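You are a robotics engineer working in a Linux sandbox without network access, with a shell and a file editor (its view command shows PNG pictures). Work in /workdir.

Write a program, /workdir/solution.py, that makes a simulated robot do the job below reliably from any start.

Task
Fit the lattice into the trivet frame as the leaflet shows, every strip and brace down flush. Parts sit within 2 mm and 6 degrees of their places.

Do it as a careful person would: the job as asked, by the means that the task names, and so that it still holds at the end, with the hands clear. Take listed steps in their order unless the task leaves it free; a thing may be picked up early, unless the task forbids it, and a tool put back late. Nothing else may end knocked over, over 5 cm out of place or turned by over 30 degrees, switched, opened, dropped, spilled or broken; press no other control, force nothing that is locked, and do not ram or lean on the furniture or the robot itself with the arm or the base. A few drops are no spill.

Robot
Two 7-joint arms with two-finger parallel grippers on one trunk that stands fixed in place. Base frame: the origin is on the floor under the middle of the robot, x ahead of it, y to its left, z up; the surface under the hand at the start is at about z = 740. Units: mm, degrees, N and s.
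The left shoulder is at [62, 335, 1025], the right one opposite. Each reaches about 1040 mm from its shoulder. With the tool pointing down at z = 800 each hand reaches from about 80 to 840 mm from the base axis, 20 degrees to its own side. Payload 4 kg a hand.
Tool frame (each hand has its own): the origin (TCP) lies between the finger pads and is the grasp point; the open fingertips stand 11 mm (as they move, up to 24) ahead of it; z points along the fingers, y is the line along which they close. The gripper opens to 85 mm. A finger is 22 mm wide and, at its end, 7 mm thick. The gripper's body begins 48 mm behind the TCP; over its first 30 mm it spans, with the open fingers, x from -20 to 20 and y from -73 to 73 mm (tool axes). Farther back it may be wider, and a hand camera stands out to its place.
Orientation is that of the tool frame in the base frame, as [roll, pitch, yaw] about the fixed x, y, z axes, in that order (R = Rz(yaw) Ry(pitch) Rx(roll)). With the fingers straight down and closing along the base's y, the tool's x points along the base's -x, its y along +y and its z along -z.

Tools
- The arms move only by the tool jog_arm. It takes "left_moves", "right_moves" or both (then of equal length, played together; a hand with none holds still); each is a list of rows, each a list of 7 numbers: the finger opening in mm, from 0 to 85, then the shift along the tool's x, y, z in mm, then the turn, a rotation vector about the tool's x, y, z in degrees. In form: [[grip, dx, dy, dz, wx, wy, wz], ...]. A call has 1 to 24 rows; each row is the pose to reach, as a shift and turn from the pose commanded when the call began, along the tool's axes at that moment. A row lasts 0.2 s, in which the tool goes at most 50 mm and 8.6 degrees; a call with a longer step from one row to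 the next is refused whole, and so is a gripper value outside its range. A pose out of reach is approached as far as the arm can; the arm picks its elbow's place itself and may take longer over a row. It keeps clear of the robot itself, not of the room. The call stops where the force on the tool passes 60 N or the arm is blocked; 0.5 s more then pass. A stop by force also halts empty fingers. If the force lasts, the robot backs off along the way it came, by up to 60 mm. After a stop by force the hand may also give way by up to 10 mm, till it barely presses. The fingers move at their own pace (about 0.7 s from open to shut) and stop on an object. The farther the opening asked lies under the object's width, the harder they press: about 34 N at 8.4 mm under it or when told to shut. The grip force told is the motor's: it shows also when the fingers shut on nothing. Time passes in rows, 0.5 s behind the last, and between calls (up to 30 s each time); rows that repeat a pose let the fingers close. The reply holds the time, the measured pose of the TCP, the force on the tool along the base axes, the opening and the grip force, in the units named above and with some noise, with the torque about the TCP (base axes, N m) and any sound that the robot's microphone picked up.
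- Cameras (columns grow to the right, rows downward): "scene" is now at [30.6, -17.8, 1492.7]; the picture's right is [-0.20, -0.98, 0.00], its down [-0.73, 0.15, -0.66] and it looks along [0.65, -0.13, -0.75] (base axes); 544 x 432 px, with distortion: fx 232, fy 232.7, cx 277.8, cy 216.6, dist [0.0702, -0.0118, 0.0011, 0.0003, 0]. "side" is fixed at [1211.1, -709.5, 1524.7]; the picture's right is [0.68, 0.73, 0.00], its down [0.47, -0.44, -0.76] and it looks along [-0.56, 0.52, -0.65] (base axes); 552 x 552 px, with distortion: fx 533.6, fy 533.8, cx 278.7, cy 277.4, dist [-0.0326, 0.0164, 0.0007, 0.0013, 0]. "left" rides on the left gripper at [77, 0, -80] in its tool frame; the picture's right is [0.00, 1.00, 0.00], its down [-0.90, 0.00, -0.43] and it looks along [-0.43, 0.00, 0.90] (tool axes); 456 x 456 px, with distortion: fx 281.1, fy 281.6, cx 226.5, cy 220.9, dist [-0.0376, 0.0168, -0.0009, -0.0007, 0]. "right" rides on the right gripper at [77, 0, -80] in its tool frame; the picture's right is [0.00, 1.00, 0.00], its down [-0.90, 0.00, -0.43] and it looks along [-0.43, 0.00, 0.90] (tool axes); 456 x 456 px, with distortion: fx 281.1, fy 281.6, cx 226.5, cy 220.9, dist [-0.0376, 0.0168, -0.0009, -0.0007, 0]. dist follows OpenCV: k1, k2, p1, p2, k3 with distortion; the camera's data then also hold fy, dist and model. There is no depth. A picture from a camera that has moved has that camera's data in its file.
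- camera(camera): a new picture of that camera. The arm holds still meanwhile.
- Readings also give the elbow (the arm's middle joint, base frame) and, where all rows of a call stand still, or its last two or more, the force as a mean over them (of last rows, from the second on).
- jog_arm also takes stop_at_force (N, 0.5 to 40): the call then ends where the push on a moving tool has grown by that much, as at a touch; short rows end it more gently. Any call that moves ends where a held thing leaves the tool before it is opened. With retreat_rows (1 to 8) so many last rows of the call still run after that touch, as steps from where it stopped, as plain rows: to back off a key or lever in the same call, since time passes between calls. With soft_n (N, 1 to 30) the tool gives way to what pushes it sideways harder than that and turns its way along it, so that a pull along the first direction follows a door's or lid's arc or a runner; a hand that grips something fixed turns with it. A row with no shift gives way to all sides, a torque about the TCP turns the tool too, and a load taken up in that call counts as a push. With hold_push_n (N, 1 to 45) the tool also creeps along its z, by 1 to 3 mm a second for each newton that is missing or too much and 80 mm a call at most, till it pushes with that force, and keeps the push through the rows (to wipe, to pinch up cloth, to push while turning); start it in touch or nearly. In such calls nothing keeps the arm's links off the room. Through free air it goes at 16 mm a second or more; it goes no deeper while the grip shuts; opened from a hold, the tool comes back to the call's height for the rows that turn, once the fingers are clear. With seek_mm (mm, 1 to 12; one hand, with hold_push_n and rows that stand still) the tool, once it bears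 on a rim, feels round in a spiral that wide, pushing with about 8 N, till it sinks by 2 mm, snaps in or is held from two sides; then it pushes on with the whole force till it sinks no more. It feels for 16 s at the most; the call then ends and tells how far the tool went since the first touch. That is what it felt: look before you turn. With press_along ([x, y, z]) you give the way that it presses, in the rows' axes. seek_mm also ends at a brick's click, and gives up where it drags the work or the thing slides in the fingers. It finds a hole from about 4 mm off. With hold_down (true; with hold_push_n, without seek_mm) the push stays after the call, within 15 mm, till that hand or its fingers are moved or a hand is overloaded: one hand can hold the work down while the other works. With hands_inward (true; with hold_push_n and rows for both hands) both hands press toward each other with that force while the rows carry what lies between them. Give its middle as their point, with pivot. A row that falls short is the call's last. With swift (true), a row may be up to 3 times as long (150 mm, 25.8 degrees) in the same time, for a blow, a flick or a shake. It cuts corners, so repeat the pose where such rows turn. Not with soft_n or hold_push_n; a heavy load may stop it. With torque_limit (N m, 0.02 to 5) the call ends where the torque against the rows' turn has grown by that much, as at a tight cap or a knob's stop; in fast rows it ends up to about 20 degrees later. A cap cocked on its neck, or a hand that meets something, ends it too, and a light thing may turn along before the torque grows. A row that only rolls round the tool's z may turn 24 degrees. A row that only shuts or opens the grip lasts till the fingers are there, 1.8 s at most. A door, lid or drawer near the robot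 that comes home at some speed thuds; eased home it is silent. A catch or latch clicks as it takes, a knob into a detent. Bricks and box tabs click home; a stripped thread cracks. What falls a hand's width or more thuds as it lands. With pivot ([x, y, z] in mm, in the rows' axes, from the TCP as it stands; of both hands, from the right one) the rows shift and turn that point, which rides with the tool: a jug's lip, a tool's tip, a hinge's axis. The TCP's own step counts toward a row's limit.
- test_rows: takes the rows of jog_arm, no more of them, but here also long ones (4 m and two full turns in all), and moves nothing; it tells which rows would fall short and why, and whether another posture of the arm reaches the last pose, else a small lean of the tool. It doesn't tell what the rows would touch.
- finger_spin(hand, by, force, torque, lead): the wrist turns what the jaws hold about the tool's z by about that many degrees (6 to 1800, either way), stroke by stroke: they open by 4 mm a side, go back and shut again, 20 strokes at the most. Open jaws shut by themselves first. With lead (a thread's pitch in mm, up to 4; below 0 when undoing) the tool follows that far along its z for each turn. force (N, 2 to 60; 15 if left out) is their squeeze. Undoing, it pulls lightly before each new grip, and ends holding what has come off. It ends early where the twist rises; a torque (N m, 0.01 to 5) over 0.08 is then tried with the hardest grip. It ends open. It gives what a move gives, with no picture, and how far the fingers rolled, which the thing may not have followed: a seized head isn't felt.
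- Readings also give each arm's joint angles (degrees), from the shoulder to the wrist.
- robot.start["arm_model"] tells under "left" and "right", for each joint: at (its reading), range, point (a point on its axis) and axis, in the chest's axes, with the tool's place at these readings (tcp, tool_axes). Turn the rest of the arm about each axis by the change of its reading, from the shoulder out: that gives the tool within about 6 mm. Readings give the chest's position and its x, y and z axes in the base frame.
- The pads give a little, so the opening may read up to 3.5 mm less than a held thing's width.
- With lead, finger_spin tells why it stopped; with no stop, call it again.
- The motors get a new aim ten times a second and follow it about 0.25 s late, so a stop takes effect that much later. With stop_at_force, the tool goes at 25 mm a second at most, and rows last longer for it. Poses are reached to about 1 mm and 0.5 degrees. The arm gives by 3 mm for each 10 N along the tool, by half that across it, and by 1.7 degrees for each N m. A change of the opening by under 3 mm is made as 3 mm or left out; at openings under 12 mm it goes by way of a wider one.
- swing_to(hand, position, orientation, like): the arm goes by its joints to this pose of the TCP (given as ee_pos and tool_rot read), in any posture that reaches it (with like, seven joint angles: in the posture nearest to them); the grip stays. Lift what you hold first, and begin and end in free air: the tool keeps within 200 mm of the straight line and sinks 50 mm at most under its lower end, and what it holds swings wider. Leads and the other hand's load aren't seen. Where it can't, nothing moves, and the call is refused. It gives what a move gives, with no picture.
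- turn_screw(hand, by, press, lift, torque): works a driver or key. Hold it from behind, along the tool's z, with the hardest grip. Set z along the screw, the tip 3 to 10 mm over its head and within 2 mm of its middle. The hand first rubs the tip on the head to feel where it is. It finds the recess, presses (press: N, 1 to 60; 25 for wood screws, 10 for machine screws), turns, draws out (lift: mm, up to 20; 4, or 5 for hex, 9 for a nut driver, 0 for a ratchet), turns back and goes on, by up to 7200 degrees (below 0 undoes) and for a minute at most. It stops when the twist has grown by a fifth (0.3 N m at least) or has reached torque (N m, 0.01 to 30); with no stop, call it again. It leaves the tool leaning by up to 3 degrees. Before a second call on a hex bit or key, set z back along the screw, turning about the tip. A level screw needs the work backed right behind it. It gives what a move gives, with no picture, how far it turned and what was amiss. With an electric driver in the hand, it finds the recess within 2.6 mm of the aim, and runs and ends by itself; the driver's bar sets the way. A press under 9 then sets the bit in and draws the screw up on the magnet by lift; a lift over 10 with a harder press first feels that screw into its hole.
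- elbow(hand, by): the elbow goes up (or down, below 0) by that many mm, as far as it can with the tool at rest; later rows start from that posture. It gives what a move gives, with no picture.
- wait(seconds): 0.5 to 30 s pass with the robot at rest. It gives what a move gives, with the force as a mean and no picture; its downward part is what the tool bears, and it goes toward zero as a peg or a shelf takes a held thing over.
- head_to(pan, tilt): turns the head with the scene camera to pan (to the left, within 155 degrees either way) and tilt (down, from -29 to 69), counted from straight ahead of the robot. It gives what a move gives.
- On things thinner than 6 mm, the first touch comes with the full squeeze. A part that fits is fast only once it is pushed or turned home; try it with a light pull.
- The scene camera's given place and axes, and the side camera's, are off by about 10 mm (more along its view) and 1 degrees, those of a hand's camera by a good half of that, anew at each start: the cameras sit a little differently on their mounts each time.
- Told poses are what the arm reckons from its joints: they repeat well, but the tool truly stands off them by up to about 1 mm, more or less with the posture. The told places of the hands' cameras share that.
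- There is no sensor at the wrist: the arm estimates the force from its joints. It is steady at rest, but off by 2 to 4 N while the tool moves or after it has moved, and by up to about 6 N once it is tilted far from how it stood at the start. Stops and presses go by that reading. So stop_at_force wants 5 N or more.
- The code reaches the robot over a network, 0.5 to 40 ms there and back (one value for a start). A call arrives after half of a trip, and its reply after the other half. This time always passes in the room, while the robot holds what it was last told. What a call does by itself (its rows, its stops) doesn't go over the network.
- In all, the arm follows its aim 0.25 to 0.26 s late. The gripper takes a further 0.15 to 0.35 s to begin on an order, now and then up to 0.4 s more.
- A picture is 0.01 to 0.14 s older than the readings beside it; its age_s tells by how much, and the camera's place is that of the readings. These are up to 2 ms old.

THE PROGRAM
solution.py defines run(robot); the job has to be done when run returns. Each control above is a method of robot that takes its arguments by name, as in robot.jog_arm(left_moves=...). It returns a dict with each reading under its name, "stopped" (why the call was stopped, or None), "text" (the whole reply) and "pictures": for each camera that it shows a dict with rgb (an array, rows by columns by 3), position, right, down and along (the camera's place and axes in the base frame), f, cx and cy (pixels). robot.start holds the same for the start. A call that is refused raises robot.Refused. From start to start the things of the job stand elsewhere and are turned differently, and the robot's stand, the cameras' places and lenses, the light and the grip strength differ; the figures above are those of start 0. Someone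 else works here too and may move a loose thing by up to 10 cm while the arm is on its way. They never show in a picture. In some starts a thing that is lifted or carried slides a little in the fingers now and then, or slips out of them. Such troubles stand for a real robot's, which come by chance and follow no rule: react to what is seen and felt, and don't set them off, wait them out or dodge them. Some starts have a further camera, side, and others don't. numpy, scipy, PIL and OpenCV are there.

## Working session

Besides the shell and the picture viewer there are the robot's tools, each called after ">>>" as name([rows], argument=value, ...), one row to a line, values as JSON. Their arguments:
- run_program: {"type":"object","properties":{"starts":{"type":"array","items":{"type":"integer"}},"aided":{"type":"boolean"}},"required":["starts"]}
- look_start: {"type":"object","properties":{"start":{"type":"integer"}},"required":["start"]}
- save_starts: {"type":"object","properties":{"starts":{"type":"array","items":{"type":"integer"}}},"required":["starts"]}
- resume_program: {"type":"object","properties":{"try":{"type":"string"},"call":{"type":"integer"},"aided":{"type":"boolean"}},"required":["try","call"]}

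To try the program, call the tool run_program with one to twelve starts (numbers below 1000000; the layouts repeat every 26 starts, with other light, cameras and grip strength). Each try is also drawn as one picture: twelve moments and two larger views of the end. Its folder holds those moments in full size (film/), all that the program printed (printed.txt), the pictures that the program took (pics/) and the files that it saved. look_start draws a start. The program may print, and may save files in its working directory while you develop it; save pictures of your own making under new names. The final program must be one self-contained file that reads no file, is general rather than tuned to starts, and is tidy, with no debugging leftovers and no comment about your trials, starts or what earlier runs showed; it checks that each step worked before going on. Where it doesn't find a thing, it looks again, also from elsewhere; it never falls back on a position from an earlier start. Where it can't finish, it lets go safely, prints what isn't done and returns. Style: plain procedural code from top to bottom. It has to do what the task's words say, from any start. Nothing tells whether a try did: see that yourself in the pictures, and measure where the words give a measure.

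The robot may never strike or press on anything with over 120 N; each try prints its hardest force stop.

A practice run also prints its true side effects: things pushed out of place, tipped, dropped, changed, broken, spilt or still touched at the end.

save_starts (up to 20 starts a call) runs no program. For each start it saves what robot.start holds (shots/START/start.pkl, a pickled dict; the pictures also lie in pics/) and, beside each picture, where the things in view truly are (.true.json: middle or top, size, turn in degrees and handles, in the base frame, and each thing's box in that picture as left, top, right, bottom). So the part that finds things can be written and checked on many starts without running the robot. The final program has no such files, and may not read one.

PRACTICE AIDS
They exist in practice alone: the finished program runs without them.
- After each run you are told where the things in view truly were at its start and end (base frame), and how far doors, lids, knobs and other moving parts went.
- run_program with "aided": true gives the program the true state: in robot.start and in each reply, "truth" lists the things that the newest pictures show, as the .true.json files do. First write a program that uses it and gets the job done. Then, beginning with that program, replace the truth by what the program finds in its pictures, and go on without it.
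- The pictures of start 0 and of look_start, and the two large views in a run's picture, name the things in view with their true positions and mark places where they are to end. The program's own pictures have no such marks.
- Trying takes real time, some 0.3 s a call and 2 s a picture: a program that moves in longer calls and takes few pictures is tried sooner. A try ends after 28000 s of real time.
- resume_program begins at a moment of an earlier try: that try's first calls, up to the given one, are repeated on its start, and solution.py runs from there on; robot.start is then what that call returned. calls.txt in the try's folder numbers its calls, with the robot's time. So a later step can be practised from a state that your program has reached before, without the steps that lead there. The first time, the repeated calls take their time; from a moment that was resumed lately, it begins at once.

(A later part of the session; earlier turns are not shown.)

```bash
cd /workdir && md5sum solution.py && wc -l dev/[a-h]_*.py solution.py && ls runs | tail -30 && df -h . | tail -1 && nproc
```

```text
61ba53e17edd76e5459c9928397c737a  solution.py
   277 dev/a_geo.py
   301 dev/b_arm.py
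   316 dev/c_vis.py
   234 dev/c_vis2.py
   226 dev/d_scan.py
   321 dev/e_plan.py
   458 dev/f_act.py
   172 dev/g_run.py
  2269 solution.py
  4574 total
026_start8
027_start22
028_start22
029_start28
029_start30
029_start31
029_start34
029_start45
029_start60
030_start8
033_start28
033_start3
033_start30
033_start34
034_start12
034_start18
034_start19
034_start31
034_start8
035_start19
036_start2600
036_start2601
036_start2603
036_start2606
036_start2607
036_start2609
036_start2610
036_start2611
036_start2614
036_start2617
/dev/vda        252G  3.6G   78G   5% /
2
```

```bash
cd /workdir && cat dev/a_geo.py dev/b_arm.py
```

```text
"""Fit the lattice into the trivet frame: three bearers, three cross strips, eight braces.

The hand cameras find the frame, the leaflet and the parts. The frame is slid within reach if need
be. In the leaflet's order each part is picked up, passed to the other hand if it lies wrong,
measured over its slot and felt in. Last, all is checked to be flush and the frame is slid back.

Units are mm, degrees and N. Poses are 4 x 4 matrices in the base frame. A part's own axes are
x along its length, y across its thickness and z up as it sits in the frame. The frame's own x
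runs along the bearers, and its origin lies on the bench under its middle.
"""
from types import SimpleNamespace as Thing

import cv2
import numpy as np
from numpy.linalg import inv, norm
from scipy.optimize import least_squares
from scipy.spatial.transform import Rotation

HANDS = ("left", "right")
OTHER = {"left": "right", "right": "left"}
SIDE = {"left": 1, "right": -1}
UP = np.array([0.0, 0.0, 1.0])
BENCH = 740.0   # given height of the bench
RIM = 28.0      # height of the frame
PITCH = 46.0    # from one strip to the next
NOTCH = 6.4     # width of a notch
EASED = 0.15    # how far the wood's edges are rounded off
HALF = {"bearer": np.array([93.5, 3.0, 9.0]),
        "cross": np.array([93.5, 3.0, 9.0]),
        "brace": np.array([28.0, 2.5, 9.0])}


# ---------------------------------------------------------------- poses and boxes

def pose(shift=(0, 0, 0), turn=(0, 0, 0)):
    """Pose, or array of poses, from a shift and a rotation vector."""
    shift, turn = np.broadcast_arrays(np.asarray(shift, float), np.asarray(turn, float))
    T = np.zeros(shift.shape[:-1] + (4, 4))
    R = Rotation.from_rotvec(np.radians(turn).reshape(-1, 3)).as_matrix()
    T[..., :3, :3] = R.reshape(T.shape[:-2] + (3, 3))
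    T[..., :3, 3] = shift
    T[..., 3, 3] = 1
    return T


def axes_pose(x, y, z, origin):
    x, y, z, origin = np.broadcast_arrays(x, y, z, origin)
    T = np.zeros(x.shape[:-1] + (4, 4))
    T[..., :3, :] = np.stack([x, y, z, origin], -1)
    T[..., 3, 3] = 1
    return T


def offset(A, B):
    """Shift and rotation vector that lead from A to B, in A's axes."""
    D = inv(A) @ B
    turn = Rotation.from_matrix(D[..., :3, :3].reshape(-1, 3, 3)).as_rotvec(degrees=True)
    return np.concatenate([D[..., :3, 3], turn.reshape(D.shape[:-2] + (3,))], -1)


def nudged(T, step):
    return T @ pose(step[..., :3], step[..., 3:])


def raised(T, height):
    return pose(np.multiply.outer(height, UP)) @ T


def apply(T, points):
    return np.asarray(points, float) @ T[:3, :3].T + T[:3, 3]


def unit(v):
    return v / np.maximum(norm(v, axis=-1, keepdims=True), 1e-9)


def dot(a, b):
    return (a * b).sum(-1)


def grid(*values):
    """All combinations of the given values, one per row."""
    return np.stack(np.meshgrid(*values, indexing="ij"), -1).reshape(-1, len(values)).astype(float)


def boxes(*spans):
    """Boxes from (x0, x1, y0, y1, z0, z1). Each is five rows: three axes, middle, half sizes."""
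    spans = np.array(spans, float).reshape(-1, 3, 2)
    B = np.zeros((len(spans), 5, 3))
    B[:, :3] = np.eye(3)
    B[:, 3] = spans.mean(2)
    B[:, 4] = np.abs(spans[..., 1] - spans[..., 0]) / 2
    return B


def placed(T, B):
    """The boxes B carried by a pose, or by each of an array of poses."""
    out = np.empty(T.shape[:-2] + B.shape)
    out[..., :4, :] = B[:, :4] @ np.swapaxes(T[..., None, :3, :3], -1, -2)
    out[..., 3, :] += T[..., None, :3, 3]
    out[..., 4, :] = B[:, 4]
    return out


def grown(B, margin):
    B = B.copy()
    B[..., 4, :] += margin
    return B


def clearance(A, B, enough=8.0):
    """Gap, up to `enough`, between the boxes B and each of the sets of boxes A; below 0 they overlap."""
    out = np.full(len(A), enough)
    for first in range(0, len(A) if len(B) else 0, 200):
        some = A[first:first + 200]
        apart = some[:, :, None, 3] - B[:, 3]
        outside = np.maximum(np.abs(np.einsum("knmj,mij->knmi", apart, B[:, :3])) - B[:, 4], 0)
        k, n, m = np.nonzero(norm(outside, axis=-1) < norm(some[:, :, 4], axis=-1)[..., None] + enough)
        a, b = some[k, n], B[m]
        skew = np.cross(a[:, :3, None], b[:, None, :3]).reshape(-1, 9, 3)
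        axes = np.concatenate([a[:, :3], b[:, :3], skew], 1)
        gaps = np.abs(axes @ apart[k, n, m][..., None])
        for box in (a, b):
            gaps -= np.abs(axes @ box[:, :3].transpose(0, 2, 1)) @ box[:, 4, :, None]
        length = norm(axes, axis=-1)
        gaps = np.where(length > 1e-3, gaps[..., 0] / np.maximum(length, 1e-3), -np.inf)
        np.minimum.at(out, first + k, gaps.max(1, initial=-np.inf))
    return out


def hidden(eye, points, B):
    """Which points lie behind or in one of the boxes, seen from `eye`."""
    out = np.zeros(len(points), bool)
    if len(points) == 0 or len(B) == 0:
        return out
    rays = (points - eye).astype(np.float32)
    middle = unit(rays.mean(0))
    spread = np.arccos(np.clip((unit(rays) @ middle).min(), -1, 1))
    away = norm(B[:, 3] - eye, axis=1)
    size = np.arcsin(np.minimum(norm(B[:, 4], axis=1) / away, 1))
    size[size > 1.57] = np.pi
    for box in B[np.arccos(np.clip(unit(B[:, 3] - eye) @ middle, -1, 1)) < spread + size]:
        start = (box[:3] @ (eye - box[3])).astype(np.float32)[:, None]
        speed = box[:3].astype(np.float32) @ rays.T + np.float32(1e-6)
        half = np.copysign(box[4].astype(np.float32)[:, None], speed)
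        enter, leave = ((-half - start) / speed).max(0), ((half - start) / speed).min(0)
        out |= (enter < leave) & (enter < 1) & (leave > 0)
    return out


# ---------------------------------------------------------------- shapes of the things

def edge_samples(a, b, normals, widths, spacing):
    """Rows of point, direction, the two faces' normals and their widths, along the edge a-b."""
    length = norm(b - a)
    count = max(1, int(length / spacing))
    inset = min(1.0, length / 4)
    along = inset + (length - 2 * inset) * (np.arange(count) + 0.5) / count
    rest = np.concatenate([unit(b - a), *normals, widths])
    return np.hstack([a + along[:, None] * unit(b - a), np.tile(rest, (count, 1))])


def prism_edges(outline, axis, low, high, spacing, top_only=False):
    """Edge samples of an anticlockwise outline that is drawn out from low to high along an axis."""
    basis = np.roll(np.eye(3), -axis - 1, 0)
    corners = np.array(outline, float) @ basis[:2]
    along = basis[2]
    sides = np.roll(corners, -1, 0) - corners
    normals, lengths = unit(np.cross(sides, along)), norm(sides, axis=1)
    rows = []
    for i, corner in enumerate(corners):
        for level, sign in ((high, 1),) if top_only else ((high, 1), (low, -1)):
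            a = corner + level * along
            widths = (high - low, 6.0 if axis == 2 else 18.0)
            short = spacing / 2 if lengths[i] < 20 else spacing
            rows.append(edge_samples(a, a + sides[i], (normals[i], sign * along), widths, short))
        if not top_only and np.cross(sides[i - 1], sides[i]) @ along > 0:
            rows.append(edge_samples(corner + low * along, corner + high * along,
                                     (normals[i - 1], normals[i]), (lengths[i - 1], lengths[i]), spacing / 2))
    return np.vstack(rows)


def notched(start, end, level, depth):
    """Corners of a side that runs from start to end and has the three notches."""
    way = np.sign(end - start)
    corners = [(start, level)]
    for middle in way * PITCH * np.array([-1, 0, 1]):
        a, b = middle - way * NOTCH / 2, middle + way * NOTCH / 2
        corners += [(a, level), (a, level + depth), (b, level + depth), (b, level)]
    return corners + [(end, level)]


def between_notches(half):
    cuts = [-half] + [k * PITCH + s * NOTCH / 2 for k in (-1, 0, 1) for s in (-1, 1)] + [half]
    return list(zip(cuts[::2], cuts[1::2]))


def rectangle(x, y):
    return [(x, -y), (x, y), (-x, y), (-x, -y)]


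# The leaflet's origin is the middle of its lower edge and it faces along x; its sheet leans back.
LEAFLET_FACE = pose(turn=(0, 62, 0)) @ pose(turn=(0, 0, 90))


def board_shape(half, rail, along, across, high):
    """A board with pairs of rails, `rail` long, at the given places."""
    rails = [(x, y + side * 6.0) for x in (-along, along) for y in across for side in (-1, 1)]
    outlines = [np.add(rectangle(rail / 2, 2.2), middle) for middle in rails]
    return {"half": half,
            "edges": np.vstack([prism_edges(rectangle(*half), 2, 0, 11, 4.0, True)]
                               + [prism_edges(outline, 2, 11, high, 12.0, True) for outline in outlines]),
            "solid": boxes((-half[0], half[0], -half[1], half[1], 0, 11),
                           *[(x - rail / 2, x + rail / 2, y - 2.2, y + 2.2, 11, high) for x, y in rails])}


def build_shapes():
    end, thick, high = HALF["bearer"]
    shoulder = 88.5
    bearer = [(-end, -high), (end, -high)] + notched(end, -end, high, -high - 0.25)
    cross = notched(-shoulder, shoulder, -high, high + 0.25) + [
        (shoulder, 0.4), (end, 0.4), (end, high), (-end, high), (-end, 0.4), (-shoulder, 0.4)]
    tip, web, _ = HALF["brace"]
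    brace = [(tip, 0), (tip - web, web), (web - tip, web), (-tip, 0), (web - tip, -web), (tip - web, -web)]
    wall = notched(89, -89, -89, -5)[:-1]
    opening = [corner for q in range(4) for corner in apply(pose(turn=(0, 0, -90 * q)), np.c_[wall, np.zeros(len(wall))])[:, :2]]
    side = boxes((94, 103, -103, 103, 0, RIM), *[(89, 94, a, b, 0, RIM) for a, b in between_notches(94)])
    point = web / np.sqrt(2)
    points = placed(pose([(tip - web, 0, 0), (web - tip, 0, 0)], (0, 0, 45)), boxes((-point, point, -point, point, -high, high)))
    return {
        "bearer": {"edges": prism_edges([(z, x) for x, z in bearer[::-1]], 1, -thick, thick, 3.0),
                   "solid": boxes((-end, end, -thick, thick, -high, 0),
                                  *[(a, b, -thick, thick, -high, high) for a, b in between_notches(end)])},
        "cross": {"edges": prism_edges([(z, x) for x, z in cross[::-1]], 1, -thick, thick, 3.0),
                  "solid": boxes((-end, end, -thick, thick, 0, high),
                                 *[(a, b, -thick, thick, -high, high) for a, b in between_notches(shoulder)])},
        "brace": {"edges": prism_edges(brace, 2, -high, high, 2.0),
                  "solid": np.vstack([boxes((web - tip, tip - web, -web, web, -high, high)), points[:, 0]])},
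        "frame": {"edges": np.vstack([prism_edges(rectangle(103, 103), 2, 0, RIM, 3.0, True),
                                      prism_edges(opening, 2, 10, RIM, 3.0, True)]),
                  "solid": np.vstack([boxes((-103, 103, -103, 103, 0, 10)),
                                      *placed(pose(turn=np.outer(range(4), 90 * UP)), side)])},
        "strip board": board_shape((115, 135), 22, 67.5, 44 * np.arange(-2.5, 3), 17),
        "brace board": board_shape((100, 105), 40, 48, 50 * np.arange(-1.5, 2), 16),
        "leaflet": {"solid": np.vstack([placed(LEAFLET_FACE, boxes((-210, 210, 0, 297, -5, 0))),
                                        placed(LEAFLET_FACE, boxes((-130, 130, 0, 150, -90, 0))),
                                        boxes((-195, -60, -210, 210, 0, 180))])},
    }


SHAPES = build_shapes()


def build_slots():
    """The parts' places in the frame, with the leaflet's step for each."""
    lines = PITCH * np.array([0, -1, 1])
    slots = [Thing(kind="bearer", step=2, pose=pose((0, y, 19))) for y in lines]
    slots += [Thing(kind="cross", step=3, pose=pose((x, 0, 19), (0, 0, 90))) for x in lines]
    for step, sx in ((4, -1), (5, 1)):
        slots += [Thing(kind="brace", step=step, pose=pose((sx * x, sy * y, 19), (0, 0, -45 * sx * sy)))
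                  for sy in (-1, 1) for x, y in ((69, 23), (23, 69))]
    for slot in slots:
        slot.filled, slot.failures = False, 0
    return slots


def work_shape(job):
    """The frame with the parts that sit in it, as one shape."""
    edges, solid = [SHAPES["frame"]["edges"]], [SHAPES["frame"]["solid"]]
    for slot in job.slots:
        if slot.filled:
            E = SHAPES[slot.kind]["edges"]
            E = E[apply(slot.pose, E[:, :3])[:, 2] > RIM - 0.1][::2]
            turned = (E[:, 3:12].reshape(-1, 3) @ slot.pose[:3, :3].T).reshape(-1, 9)
            edges.append(np.c_[apply(slot.pose, E[:, :3]), turned, E[:, 12:]])
            solid.append(placed(slot.pose, SHAPES[slot.kind]["solid"]))
    return {"edges": np.vstack(edges), "solid": np.vstack(solid)}


# ---------------------------------------------------------------- the hands and arms

UPPER_ARM, FOREARM, WRIST = 420.8, 314.4, 309.5
LONGEST = 724.0            # the farthest that the wrist is taken from the shoulder
SWIVEL = np.radians(20.0)  # how far the elbow is swung out
HAND_BODY = boxes((-22, 22, -48, 48, -98, -48), (-46, 46, -46, 46, -WRIST - 40, -88),
                  (40, 85, -48, 48, -205, -160), (40, 108, -25, 25, -125, -81))


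def fingertip(opening):
    """How far the fingertips stand ahead of the TCP."""
    return np.sqrt(57.5 ** 2 - (opening / 2 - 5.6) ** 2) - 33.1


def finger_boxes(opening):
    h, tip = opening / 2, fingertip(opening)
    spans = [(-22, 22, -h - 33, h + 33, -98, -56)]
    for s in (-1, 1):
        spans += [(-11, 11, s * h, s * (h + 7.5), tip - 38, tip),
                  (-14, 14, s * (h + 1), s * (h + 15), tip - 52, tip - 17),
                  (-20, 20, s * (h + 1), s * (h + 33), tip - 72, tip - 42)]
    return boxes(*spans)


def hand_boxes(opening):
    return np.vstack([finger_boxes(opening), HAND_BODY])


def tool_pose(job, hand):
    turn = Rotation.from_euler("xyz", job.read[hand + "_tool_rot"], degrees=True)
    return pose(job.read[hand + "_ee_pos"], turn.as_rotvec(degrees=True))


def arm_points(job, hand, T):
    """Shoulder, elbow and wrist for tool poses T, with the elbow up and swung out a little."""
    shoulder = job.shoulder[hand]
    wrist = T[..., :3, 3] - WRIST * T[..., :3, 2]
    span = np.minimum(norm(wrist - shoulder, axis=-1, keepdims=True), UPPER_ARM + FOREARM - 0.5)
    along = unit(wrist - shoulder)
    left = unit(np.cross(UP, along))
    bend = np.cos(SWIVEL) * np.cross(along, left) + SIDE[hand] * np.sin(SWIVEL) * left
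    foot = (UPPER_ARM ** 2 - FOREARM ** 2 + span ** 2) / (2 * span)
    return shoulder, shoulder + foot * along + np.sqrt(np.maximum(UPPER_ARM ** 2 - foot ** 2, 0)) * bend, wrist


def posture(job, hand, T):
    """Shoulder-to-wrist distance and the three wrist angles that tool poses T ask for."""
    shoulder, elbow, wrist = arm_points(job, hand, T)
    forearm, z = unit(wrist - elbow), T[..., :3, 2]
    elbow_axis = unit(np.cross(elbow - shoulder, forearm))
    wrist_axis = unit(np.cross(forearm, z))
    roll = np.arctan2(dot(np.cross(elbow_axis, wrist_axis), forearm), dot(elbow_axis, wrist_axis))
    bend = np.arccos(np.clip(dot(forearm, z), -1, 1))
    twist = np.arctan2(dot(wrist_axis, -T[..., :3, 0]), dot(wrist_axis, -T[..., :3, 1]))
    return norm(wrist - shoulder, axis=-1), np.degrees(roll), np.degrees(bend), np.degrees(twist)


def room_in_joints(job, hand, T, most_twist=152.0):
    """How far the arm stays from its limits and its stretched postures; below 0 T is not to be used."""
    span, roll, bend, twist = posture(job, hand, T)
    return np.min([LONGEST - span, (span - 330) / 3, 110 - np.abs(roll), bend - 20, 108 - bend, most_twist - np.abs(twist)], 0)


def link_boxes(job, hand, T):
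    """Boxes round the forearm and the upper arm."""
    shoulder, elbow, wrist = arm_points(job, hand, T)
    links = []
    for end, length in ((wrist, FOREARM + 40), (shoulder, UPPER_ARM - 80)):
        z = unit(end - elbow)
        y = unit(np.cross(UP, z))
        links.append(placed(axes_pose(np.cross(y, z), y, z, elbow), boxes((-50, 50, -50, 50, -50, length))))
    return np.concatenate(links, -3)


def arm_boxes(job, hand, T, opening):
    """Boxes round the hand, the arm and what the hand holds, for an array of tool poses."""
    carried = hand_boxes(opening)
    if job.held[hand]:
        carried = np.vstack([carried, part_box(job.held[hand])])
    return np.concatenate([placed(T, carried), link_boxes(job, hand, T)], -3)


def part_box(part):
    return placed(part.pose, boxes(np.outer(HALF[part.kind], (-1, 1))))


def fixed_things(job):
    """Boxes of the boards, the frame and what sits in it."""
    B = [boxes()] + [placed(board.pose, SHAPES[board.kind]["solid"]) for board in job.boards]
    if job.frame is not None:
        B.append(placed(job.frame, work_shape(job)["solid"]))
    return np.vstack(B)


def flat_things(job):
    """Boxes of the bench and of the boards without their rails."""
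    plates = [placed(board.pose, SHAPES[board.kind]["solid"][:1]) for board in job.boards]
    return np.vstack([boxes((-500, 1500, -1500, 1500, 0, job.bench))] + plates)


def loose_things(job, but=None):
    return np.vstack([boxes()] + [part_box(part) for part in job.loose if part is not but])


def leaflet_boxes(job, margin=0.0):
    return boxes() if job.leaflet is None else grown(placed(job.leaflet, SHAPES["leaflet"]["solid"]), margin)


def surroundings(job, but=None):
    """Boxes of all that the hands must not touch, leaving out the part `but`."""
    return np.vstack([flat_things(job)[:1], leaflet_boxes(job, 12), fixed_things(job), loose_things(job, but)])


def hand_now(job, hand):
    return placed(tool_pose(job, hand), hand_boxes(job.read[hand + "_grip_width"]))


def arm_now(job, hand):
    return arm_boxes(job, hand, tool_pose(job, hand), job.read[hand + "_grip_width"])


# ---------------------------------------------------------------- moving

class Trouble(Exception):
    """A step did not work out; the text says which."""


def take_readings(job, reply):
    job.read.update({name: value for name, value in reply.items() if name != "pictures"})


def jog(job, hand, poses, **options):
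    """Leads the tool through the poses, one row each. Returns why it was stopped, if it was."""
    poses = list(poses)
    while poses:
        some, poses = poses[:24], poses[24:]
        rows = [[float(job.opening[hand])] + row for row in offset(job.aim[hand], np.array(some)).tolist()]
        try:
            reply = job.robot.jog_arm(**{hand + "_moves": rows}, **options)
        except job.robot.Refused as refusal:
            raise Trouble(f"the {hand} arm refused a move: {refusal}")
        take_readings(job, reply)
        stopped = reply["stopped"]
        job.aim[hand] = tool_pose(job, hand) if stopped else some[-1]
        for holder in HANDS:
            empty = job.read[holder + "_grip_width"] < job.opening[holder] + 1.3
            if job.held[holder] and (empty or holder == hand and "left the tool" in (stopped or "")):
                job.held[holder], job.last_seen = None, job.aim[holder][:3, 3]
                raise Trouble(f"a part slipped out of the {holder} hand")
        if stopped:
            log("STOP", stopped)
            return stopped
    return None


def correct_aim(job, hand):
    """Draws the reckoned aim toward the readings; for a tool that is free and at rest."""
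    miss = offset(job.aim[hand], tool_pose(job, hand))
    far = norm(miss[:3]) > 2 or norm(miss[3:]) > 0.8
    job.aim[hand] = nudged(job.aim[hand], miss * (1.0 if far else 0.3))


def line(A, B, step=30.0, turn=6.0):
    """Poses from just after A to B, at most `step` and `turn` apart."""
    way = offset(A, B)
    count = int(max(norm(way[:3]) / step, norm(way[3:]) / turn)) + 1
    return list(nudged(A, np.outer(np.arange(1, count + 1) / count, way)))


def slide(job, hand, goal, step=30.0, **options):
    """Straight move to `goal` that ends at rest."""
    return jog(job, hand, line(job.aim[hand], goal, step) + [goal], **options)


def set_opening(job, hand, opening):
    job.opening[hand] = opening
    jog(job, hand, [job.aim[hand]] * 2)
    return job.read[hand + "_grip_width"]


def from_stance(stance):
    """Tool poses from rows of x, y, z, lean (a level rotation vector) and heading."""
    none = np.zeros(stance.shape[:-1] + (1,))
    lean = pose(stance[..., :3], np.concatenate([stance[..., 3:5], none], -1))
    return lean @ pose(turn=np.concatenate([none, none, stance[..., 5:]], -1)) @ pose(turn=(180, 0, 0))


def to_stance(T):
    lean = unit(np.cross(-UP, T[:3, 2])) * np.degrees(np.arccos(np.clip(-T[2, 2], -1, 1)))
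    x = pose(turn=-lean)[:3, :3] @ T[:3, 0]
    return np.r_[T[:3, 3], lean[:2], np.degrees(np.arctan2(x[1], x[0]))]


def route(stances):
    """Tool poses, a row's length apart, along straight legs between stances."""
    legs = []
    for a, b in zip(stances, stances[1:]):
        count = int(max(norm(b[:3] - a[:3]) / 32, norm(b[3:] - a[3:]) / 7)) + 1
        legs.append(a + np.outer(np.arange(1, count + 1) / count, b - a))
    return from_stance(np.vstack(legs))


def plan_route(job, hand, goal):
    """The shortest found way to `goal` that keeps within the joints' ranges and clear of everything."""
    start = job.aim[hand]
    ends = np.array([start, goal])
    opening = max(job.opening[hand], job.read[hand + "_grip_width"])
    things = np.vstack([surroundings(job), grown(arm_now(job, OTHER[hand]), 12)])
    least_gap = min(10.0, clearance(arm_boxes(job, hand, ends, opening), things, 12.0).min() - 1)
    least_room = min(0.0, room_in_joints(job, hand, ends, 360).min()) - 4
    wound = SIDE[hand] * job.read[hand + "_joint angles"][6]
    a, b = to_stance(start), to_stance(goal)
    headings = b[5] + 360 * np.array([-1, 0, 1])
    choices = []
    for heading in headings[np.abs(headings - a[5]) < 380]:
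        end = np.r_[b[:5], heading]
        choices.append([a, end])
        for trial in range(150):
            detour = np.r_[job.random.normal(0, (70, 70, 60)), 0, 0, 0] * (0.3 + trial / 100) + (0, 0, 30, 0, 0, 0)
            shares = ((0.5,), (0.15, 0.85), (0.0, 1.0))[trial % 3]
            vias = [a + share * (end - a) + detour for share in shares]
            for via in vias:
                via[3:5] *= job.random.choice((1.0, 0.5, 0.0))
            choices.append([a, *vias, end])
    choices.sort(key=lambda stances: norm(np.diff(stances, axis=0) * (1, 1, 1, 3, 3, 2), axis=1).sum())
    for stances in choices:
        poses = route(stances)
        twist = np.unwrap(np.r_[wound, posture(job, hand, poses)[3]], period=360)
        if abs(twist[-1]) > 175 or np.abs(twist).max() > max(165, abs(twist[1]) + 3):
            continue
        if room_in_joints(job, hand, poses, 360).min() < least_room:
            continue
        if clearance(arm_boxes(job, hand, poses, opening), things, 12.0).min() >= least_gap:
            return poses
    return None


def lift_elbow(job, hand):
    """Raises the elbow where it has sagged, so that the upper arm stays clear of the leaflet."""
    sag = arm_points(job, hand, tool_pose(job, hand))[1][2] - job.read[hand + "_elbow"][2]
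    if sag > 14:
        before = tool_pose(job, hand), job.read[hand + "_elbow"][2], job.read["clock"]; log("  elbow", hand, round(sag))
        try:
            take_readings(job, job.robot.elbow(hand=hand, by=float(sag)))
        except job.robot.Refused as refusal:
            print(f"The {hand} elbow stays as it is: {refusal}")
        log("    rose", round(job.read[hand + "_elbow"][2] - before[1]), offset(before[0], tool_pose(job, hand)), round(job.read["clock"] - before[2], 1), job.read["stopped"])


def follow(job, hand, poses):
    """Goes along a route through free air; near the leaflet in short stretches, minding the elbow."""
    near = clearance(link_boxes(job, hand, poses), leaflet_boxes(job), 150.0).min() < 150
    for stretch in np.array_split(poses, (len(poses) - 1) // (6 if near else 23) + 1):
        stopped = jog(job, hand, list(stretch) + [stretch[-1]])
        miss = offset(stretch[-1], tool_pose(job, hand))
        if stopped or norm(miss[:3]) > 6 or norm(miss[3:]) > 3:
            job.aim[hand] = tool_pose(job, hand)
            raise Trouble(f"the {hand} hand did not arrive: {stopped}")
        lift_elbow(job, hand)
    correct_aim(job, hand)


def effort(job, hand, T):
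    """A rough measure, in mm, of the way from where the hand is to each of the poses T."""
    here = tool_pose(job, hand)
    twist = posture(job, hand, T)[3] - SIDE[hand] * job.read[hand + "_joint angles"][6]
    return norm(T[..., :3, 3] - here[:3, 3], axis=-1) + 200 * norm(T[..., :3, 2] - here[:3, 2], axis=-1) + 2 * np.abs(twist)


def park(job, hand):
    """Takes a hand out to its own side, where it is in nobody's way."""
    if SIDE[hand] * job.read[hand + "_ee_pos"][1] > 510 and job.read[hand + "_ee_pos"][2] > 940:
        return
    T = from_stance(grid([520], [SIDE[hand] * 540], [960], [0], [0], np.arange(-180, 180, 20)))
    T = T[room_in_joints(job, hand, T, 110) > 0]
    for goal in T[np.argsort(effort(job, hand, T))[:6:2]]:
        poses = plan_route(job, hand, goal)
        if poses is not None:
            return follow(job, hand, poses)
    raise Trouble(f"no clear way to the side for the {hand} hand")


def make_room(job, hand, poses):
    """Parks the other hand if it is near where `hand` is to work."""
    if clearance(arm_boxes(job, hand, np.array(poses), job.opening[hand]), arm_now(job, OTHER[hand]), 40.0).min() < 35:
        park(job, OTHER[hand])


def travel(job, hand, goal):
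    poses = plan_route(job, hand, goal)
    if poses is None and not job.held[OTHER[hand]]:
        park(job, OTHER[hand])
        poses = plan_route(job, hand, goal)
    if poses is None:
        park(job, hand)
        poses = plan_route(job, hand, goal)
    if poses is None:
        raise Trouble(f"no clear way for the {hand} hand")
    follow(job, hand, poses)
```

```bash
cd /workdir && cat dev/e_plan.py
```

```text
# ---------------------------------------------------------------- choosing grips

SPARE = 12.0  # how much wider than a part the fingers open
BACK = 60.0   # from how far the hand comes straight at a part
NEVER = np.inf
FRAME_AIR = boxes((-103, 103, -103, 103, 0, 80))
RELEASE_HEIGHTS = {"bearer": (0,), "cross": (0,), "brace": (0, 8, 10)}


def grip_pose(down, closing, tip, lean, width):
    """Tool pose with the fingertips' middle at `tip`, leaning from `down` about the closing direction."""
    return axes_pose(np.cross(closing, down), closing, down, tip) @ pose(turn=(0, lean, 0)) @ pose((0, 0, -fingertip(width)))


def build_grips(kind):
    """The ways to hold a part: tool poses in its own axes, the width between the fingers, and a cost.

    A way names the part's axes along which the fingers point and close. A depth of 99 means as deep as the part is.
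    """
    half, axes = HALF[kind], np.eye(3)
    if kind == "brace":
        ways = [(2, 1, 0.0, (0, 3, 8, 13), (0, 6, 12, 20, 30, 42), (11, 7, 5)),
                (1, 2, 1.0, (0, 8, 16, 21, 26), (0, 7, 14, 22), (99, 3)),
                (1, 2, 2.0, (16, 21, 26), (22, 30, 38), (6, 4)),
                (0, 1, 3.0, (0,), (0, 15, 30), (16,)),
                (2, 0, 8.0, (0, 6), (0, 12, 24, 36), (14, 9))]
    else:
        ways = [(2, 1, 0.0, (0, 23, 62), (0, 6, 12, 20, 30, 42), (11, 7)),
                (1, 2, 1.0, (0, 23, 62), (0, 7, 14, 22), (99, 3))]
    pad, rows = np.linspace(-10, 10, 11), []
    for down, closing, base, shifts, leans, depths in ways:
        third = 3 - down - closing
        shifts, leans = (np.union1d(values, np.negative(values)) for values in (shifts, leans))
        for side, flip, shift, lean, depth in grid((1, -1), (1, -1), shifts, leans, depths):
            deepest = 2 * half[down] - 0.4 - 11 * abs(np.sin(np.radians(lean)))
            reach = depth if down == 1 and depth < 50 else min(depth, deepest)
            tip = side * (half[down] - reach) * axes[down] + shift * axes[third]
            T = grip_pose(-side * axes[down], flip * axes[closing], tip, lean, 2 * half[closing])
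            edge = tip + np.outer(pad, T[:3, 0])
            on_part = (np.abs(edge[:, third]) < half[third] - 2) & (side * edge[:, down] < half[down] - 2.5)
            hold = 1.0 if third == 1 else on_part.mean()
            cost = base + (abs(lean) / 14) ** 1.5 + 2 * abs(shift) / half[0] + 2.5 * depths.index(depth) + 3 * (1 - hold)
            if hold > 0.3:
                rows.append((T, 2 * half[closing], cost, depth > 50, closing == 1))
    return Thing(**dict(zip(("poses", "width", "cost", "to_floor", "by_faces"), map(np.array, zip(*rows)))))


GRIPS = {kind: build_grips(kind) for kind in HALF}


def backed(T, distance):
    return T @ pose((0, 0, -distance))


def free_space(job, hand, T, openings, things):
    """The gap, up to 4 mm, between the things and the empty hand at each tool pose with its opening."""
    gaps = np.zeros(len(T))
    openings = np.broadcast_to(openings, len(T))
    for opening in np.unique(openings):
        some = openings == opening
        arm = np.concatenate([placed(T[some], hand_boxes(opening)), link_boxes(job, hand, T[some])], 1)
        gaps[some] = clearance(arm, things, 4.0)
    return gaps


def reach_cost(job, hand, T, slack=0.0):
    """What it costs to stand at the tool poses T and a little above them; NEVER where the arm can't."""
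    room = np.minimum(room_in_joints(job, hand, T), room_in_joints(job, hand, raised(T, 45)) + 3)
    return np.where((room > -3 * slack) & (T[..., 2, 2] < -0.55), np.maximum(0, 1 - room / 15), NEVER)


def pick_costs(job, hand, part):
    """For each grip: the cost of picking a loose part up with it, the tool pose in the part's axes, the spare opening."""
    grips, things = GRIPS[part.kind], surroundings(job, part)
    best = Thing(cost=np.full(len(grips.cost), NEVER), poses=grips.poses.copy(), spare=np.full(len(grips.cost), SPARE))
    tips = pose(np.outer(fingertip(grips.width), UP))
    for roll, spare in [(0, SPARE), (0, 7)] + [(way * roll, SPARE) for roll in (5, 10, 17, 24) for way in (1, -1)]:
        poses = grips.poses @ tips @ pose(turn=(roll, 0, 0)) @ inv(tips)
        T = part.pose @ poses
        cost = grips.cost + reach_cost(job, hand, T) + 4 * (1 + T[:, 2, 2]) + (SPARE - spare) / 4 + abs(roll) * 0.7
        cost += 6 * np.array([job.misses.count(way) for way in zip(grips.width, grips.to_floor)])
        cost[(cost >= best.cost) | (abs(roll) > 10 * (grips.width < 20)) & ~grips.by_faces] = NEVER
        for back, extra, least in ((0, 0, -0.7), (2.5, spare, 0.8), (25, spare, 2.0)):
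            some = np.isfinite(cost)
            gaps = free_space(job, hand, backed(T[some], back), grips.width[some] + extra, things)
            cost[some] += np.where(gaps < least, NEVER, 2 * np.maximum(0, min(back, 1.8) - gaps) * (back > 0))
        better = cost < best.cost
        best.cost[better], best.poses[better], best.spare[better] = cost[better], poses[better], spare
    return best


def seats_of(slots):
    """Each slot, with each pose in the frame that fills it."""
    turns = [(0, 0, 0), (0, 0, 180), (180, 0, 0), (0, 180, 0)]
    return [(slot, slot.pose @ pose(turn=turn)) for slot in slots for turn in turns[:4 if slot.kind == "brace" else 2]]


def seat_costs(job, hand, kind, poses, slots, slack=0.0):
    """Cost of putting a part in with each of the tool poses (rows, in the part's axes) at each seat (columns),
    and the height at which it has to be let go, so that the fingers stay clear of the lattice."""
    T = job.frame @ np.array([seat for _, seat in seats_of(slots)]) @ poses[:, None]
    cost = reach_cost(job, hand, T, slack) + 8 * (1 + T[..., 2, 2])
    cost[np.abs(poses[:, 1, 1]) < 0.9] = NEVER
    height, things = np.full(cost.shape, NEVER), surroundings(job)
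    for level in RELEASE_HEIGHTS[kind] + (11.5,) * (kind == "brace" and slack > 0):
        some = np.isfinite(cost) & np.isinf(height)
        free = free_space(job, hand, raised(T[some], level), 2 * HALF[kind][1] + 8, things) > 0.9 - slack
        height[some] = np.where(free, level, NEVER)
    return cost + height / 2, height


def placing_costs(job, kind, slots):
    """For each hand, the cost of putting a part into one of the slots with each of the grips."""
    grips = GRIPS[kind]
    return {hand: 2 * grips.cost + seat_costs(job, hand, kind, grips.poses, slots)[0].min(1) for hand in HANDS}


def taking_costs(kind, giver, grip, width, placing):
    """Cost of each grip for the other hand, when it takes over a part that `giver` holds with `grip`.

    If the other hand can't put the part in, it takes it so that it can be stood on the bench.
    """
    grips = GRIPS[kind]
    cost = placing[OTHER[giver]].copy()
    if width > 10:
        cost = np.minimum(cost, np.where(grips.by_faces & (np.abs(grips.poses[:, 2, 2]) > 0.9), grips.cost + 25, NEVER))
    B = np.vstack([placed(grip, hand_boxes(width + extra)) for extra in (0, SPARE - 4)])
    for own_width in np.unique(grips.width):
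        some = np.isfinite(cost) & (grips.width == own_width)
        gaps = clearance(placed(grips.poses[some], hand_boxes(own_width + SPARE)), B, 8.0)
        cost[some] += np.where(gaps < 2.5, NEVER, (8 - gaps) / 2)
    return cost


def on_frame(job, part):
    return clearance(part_box(part)[None], placed(job.frame, FRAME_AIR))[0] < -3


def plan_fetch(job, slots, parts, extra_costs=0.0):
    """The best way to pick up one of the parts for one of the slots; None if there is none.

    It goes straight in if it can, else by way of the other hand, else by way of a free spot on the bench.
    """
    kind = slots[0].kind
    grips, placing = GRIPS[kind], placing_costs(job, kind, slots)
    picks = [(part, hand, pick_costs(job, hand, part)) for part in parts for hand in HANDS]
    for (_, _, pick), extra in zip(picks, np.repeat(np.broadcast_to(extra_costs, len(parts)), len(HANDS))):
        pick.cost += extra
    picks.sort(key=lambda entry: entry[2].cost.min())
    plans, passing = [], {}

    def note(part, hand, pick, grip, onward):
        plans.append(Thing(cost=pick.cost[grip] + onward, part=part, hand=hand, grip=grip,
                           pose=pick.poses[grip], spare=pick.spare[grip]))

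    for part, hand, pick in picks:
        grip = (pick.cost + placing[hand]).argmin()
        note(part, hand, pick, grip, placing[hand][grip])
        note(part, hand, pick, pick.cost.argmin(), 50 - 20 * grips.by_faces[pick.cost.argmin()])
    for part, hand, pick in picks:
        for grip in np.argsort(pick.cost)[:60]:
            if pick.cost[grip] + 12 >= min(plan.cost for plan in plans):
                break
            if (hand, grip) not in passing:
                passing[hand, grip] = taking_costs(kind, hand, grips.poses[grip], grips.width[grip], placing).min()
            note(part, hand, pick, grip, 12 + passing[hand, grip])
    return min((plan for plan in plans if np.isfinite(plan.cost)), key=lambda plan: plan.cost, default=None)


def plan_touch(job, points, things):
    """Cost, hand and tool pose for the shut fingertips to bear on the first of the points and go on to the others."""
    T = np.array([grip_pose(-UP, pose(turn=turn * UP)[:3, 0], points[0], lean, 0) @ pose((11 * np.sign(lean), 0, 0))
                  for turn, lean in grid(np.arange(0, 360, 15), np.arange(-48, 49, 8))])
    plans = []
    for hand in HANDS:
        cost = 20 * (1 + T[:, 2, 2]) + effort(job, hand, T) / 1000
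        for point in points:
            there = pose(point - points[0]) @ T
            cost += reach_cost(job, hand, there)
            some = np.isfinite(cost)
            cost[some] += np.where(free_space(job, hand, raised(there[some], 2), 0.0, things) < 1.2, NEVER, 0)
        plans.append((cost.min(), hand, T[cost.argmin()]))
    return min(plans, key=lambda plan: plan[0])


def best_place(job, kind, poses, costs):
    """Index of the pose, out of some with the given costs, from which a part would be fetched most easily."""
    slots = [slot for slot in job.slots if slot.kind == kind and not slot.filled]
    parts = [Thing(kind=kind, pose=P, index=i) for i, P in enumerate(poses)]
    plan = plan_fetch(job, slots[:4], parts, costs) if slots and parts else None
    return plan.part.index if plan else 0


def extent(part, direction):
    """How far a part reaches from its middle in a direction."""
    return np.min(HALF[part.kind] / np.maximum(np.abs(direction @ part.pose[:3, :3]), 1e-3))


def plan_nudge(job, part):
    """Hand, tool pose and two shifts for drawing a part over the bench to where it is easy to take."""
    things, box = surroundings(job), grown(part_box(part), -1.5)
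    vias, ends = job.random.normal(0, 1, (2, 1500, 3)) * job.random.uniform(20, 140, (1500, 1)) * (1, 1, 0)
    ends += vias
    ways = np.concatenate([np.linspace(0, vias, 9), np.linspace(vias, ends, 9)[1:]])
    gaps = clearance(placed(pose(ways.reshape(-1, 3)), box), things[1:]).reshape(len(ways), -1)
    room = clearance(placed(pose(ends), box), np.vstack([things[1:], placed(job.frame, FRAME_AIR), clutter_boxes(job)]), 28.0)
    above = from_stance(np.c_[part.pose[:3, 3] + ends + 25 * UP, np.zeros((len(ends), 3))])
    span = np.min([posture(job, hand, above)[0] for hand in HANDS], 0)
    cost = (norm(vias, axis=1) + norm(ends - vias, axis=1)) / 50 - room / 5 + np.maximum(0, span - LONGEST + 20) / 6
    cost += 30 * (gaps.min(0) < min(1.0, gaps[0, 0] - 0.5)) + 3 * (gaps[3:].min(0) < 5) + 30 * (norm(ends, axis=1) < 25)
    top = part.pose[:3, 3] + UP * extent(part, UP)
    plans = []
    for i in np.argsort(cost)[:200]:
        if len(plans) < 30 and all(norm(ends[i] - ends[other]) > 22 for other, _, _ in plans):
            rear = top - unit(vias[i]) * np.clip(extent(part, unit(vias[i])) - 7, 0, 40)
            worth, hand, T = plan_touch(job, rear + ways[::4, i], things)
            plans += [(i, hand, T)] * bool(np.isfinite(worth))
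    if not plans:
        raise Trouble(f"no hand can get at a {part.kind}")
    some = [i for i, _, _ in plans]
    i, hand, T = plans[best_place(job, part.kind, pose(ends[some]) @ part.pose, cost[some])]
    return hand, T, (vias[i], ends[i])


def clutter_boxes(job):
    return placed(pose(job.clutter), boxes((-8, 8, -8, 8, 0, 50)))[:, 0]


def plan_rest(job, hand):
    """Poses, the best first, for the held part on free spots of the bench, where it is easy to pick up again."""
    part = job.held[hand]
    up = -part.pose[2, :3]
    axis = 1 + np.abs(up[1:]).argmax()
    roll = 90 * np.round(np.degrees(np.arctan2(up[1], up[2])) / 90)
    spots = grid(np.arange(440, 830, 25), job.frame[1, 3] + np.arange(-525, 526, 25),
                 [job.bench + HALF[part.kind][axis]], [0], [0], np.arange(0, 360, 30))
    P = pose(spots[:, :3], spots[:, 3:]) @ pose(turn=(roll, 0, 0))
    T = P @ inv(part.pose)
    cost = reach_cost(job, hand, T) + effort(job, hand, T) / 300 + np.maximum(0, np.abs(spots[:, 1]) - 330) / 50
    order = np.argsort(cost + 3 * job.random.random(len(cost)))[:np.isfinite(cost).sum()]
    things = np.vstack([surroundings(job)[1:], placed(pose(-job.dragged) @ job.frame, FRAME_AIR), clutter_boxes(job)])
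    order = order[clearance(placed(P[order], boxes(np.outer(HALF[part.kind], (-1, 1)))), things, 30.0) > 28][:300]
    order = order[free_space(job, hand, raised(T[order], 8), 85.0, surroundings(job)) > 3][:40]
    return np.roll(P[order], -best_place(job, part.kind, P[order], cost[order]), 0)[:12]


def plan_meeting(job, giver, costs):
    """The giver's tool pose and the taker's grip for a hand-over, out of the grips with the given costs."""
    part, taker = job.held[giver], OTHER[giver]
    grips = GRIPS[part.kind]
    places = grid((560, 620, 680), np.arange(-200, 201, 50), job.bench + np.array([130, 180, 240]))
    turns = Rotation.from_quat(job.random.normal(size=(5000, 4))).as_rotvec(degrees=True)
    P = pose(places[job.random.integers(len(places), size=len(turns))], turns)
    room = np.minimum(*[room_in_joints(job, giver, backed(P @ inv(part.pose), back)) for back in (0, BACK)])
    P, room = P[room > 8], room[room > 8]
    A = P @ inv(part.pose)
    over_frame = np.abs(apply(inv(job.frame), P[:, :3, 3])[:, :2]).max(1) < 130
    options = []
    for grip in np.argsort(costs)[:min(6, np.isfinite(costs).sum())]:
        B = P @ grips.poses[grip]
        both = np.min([room] + [room_in_joints(job, taker, backed(B, back)) for back in (0, BACK)], 0)
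        cost = costs[grip] + over_frame + P[:, 2, 3] / 100 - np.minimum(both, 30) / 6
        cost += (effort(job, giver, A) + effort(job, taker, B)) / 500
        options += [(cost[i], A[i], B[i], grip) for i in np.argsort(cost + 99 * (both < 8))[:25] if both[i] > 8]
    things = surroundings(job)
    for _, A, B, grip in sorted(options, key=lambda option: option[0]):
        giving = arm_boxes(job, giver, np.array([A, backed(A, BACK)]), 85.0)
        taking = arm_boxes(job, taker, np.array([B, backed(B, BACK)]), 85.0)
        elbows = clearance(link_boxes(job, giver, A[None]), link_boxes(job, taker, B), 60.0)[0]
        if min(clearance(giving, things, 45.0).min(), clearance(taking, things, 45.0).min()) > 40 and elbows > 50:
            return A, grip
    raise Trouble("no place was found for a hand-over")


def plan_drag(job, goal):
    """Cost, hand and tool pose (in the frame's axes) for sliding the frame to `goal` by its rim."""
    grips = np.array([pose(turn=90 * quarter * UP) @ grip_pose(-UP, np.array([flip, 0, 0]), (96, along, RIM - 12), lean, 14)
                      for quarter, flip, along, lean in grid(range(4), (1, -1), (0, -23, 23, -69, 69), (0, -12, 12, -24, 24))])
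    lever = np.cross(grips[:, :3, 3], unit(offset(job.frame, goal)[:3]))[:, 2]
    cost = np.abs(lever) / 30 + np.abs(grips[:, :2, 3]).min(1) / 100 + 20 * (1 + grips[:, 2, 2])
    lies, plans = job.frame, []
    for hand in HANDS:
        total = cost + effort(job, hand, lies @ grips) / 1000
        for job.frame in (goal, lies):
            total = total + reach_cost(job, hand, job.frame @ grips)
            some = np.isfinite(total)
            total[some] += np.where(free_space(job, hand, job.frame @ grips[some], 14 + SPARE, surroundings(job)) < 1.5, NEVER, 0)
        plans.append((total.min(), hand, grips[total.argmin()]))
    return min(plans, key=lambda plan: plan[0])


def frame_way_clear(job, goal):
    """Whether the frame can slide straight to `goal` with room to spare."""
    outside = [part_box(part) for part in job.loose if not on_frame(job, part)]
    things = np.vstack([flat_things(job)[1:], leaflet_boxes(job, 10)] + outside)
    gaps = clearance(placed(np.array([job.frame] + line(job.frame, goal, 15)), FRAME_AIR), things, 12.0)
    return gaps.min() > min(8, gaps[0] - 1)


def plan_frame_place(job):
    """Where the frame has to lie for the hands to reach all its open slots; None if it can stay."""
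    shifts = grid(np.arange(-220, 121, 10), np.arange(-100, 101, 20), [0])
    frames = pose(shifts) @ job.frame
    cost = norm(shifts, axis=1) / 60 + 3 * shifts.any(1)
    for slot in job.slots:
        if not slot.filled:
            grips = GRIPS[slot.kind]
            usable = grips.by_faces & (grips.cost < 3) & (grips.poses[:, 2, 2] < 0)
            if slot.kind == "cross":
                usable &= np.abs(np.abs((grips.poses @ (0, 0, fingertip(6), 1))[:, 0]) - 23) < 1
            T = frames[:, None] @ slot.pose @ grips.poses[usable]
            supply = sum(part.pose[1, 3] for part in job.loose if part.kind == slot.kind)
            cost += np.min([(2 * grips.cost[usable] + 2 * reach_cost(job, hand, T)).min(1) + 4 * (SIDE[hand] * supply < 0)
                            for hand in HANDS] + [np.full(len(cost), 100)], 0)
    for i in np.argsort(cost):
        if not shifts[i].any():
            return None
        if frame_way_clear(job, frames[i]) and np.isfinite(plan_drag(job, frames[i])[0]):
            return frames[i]
```

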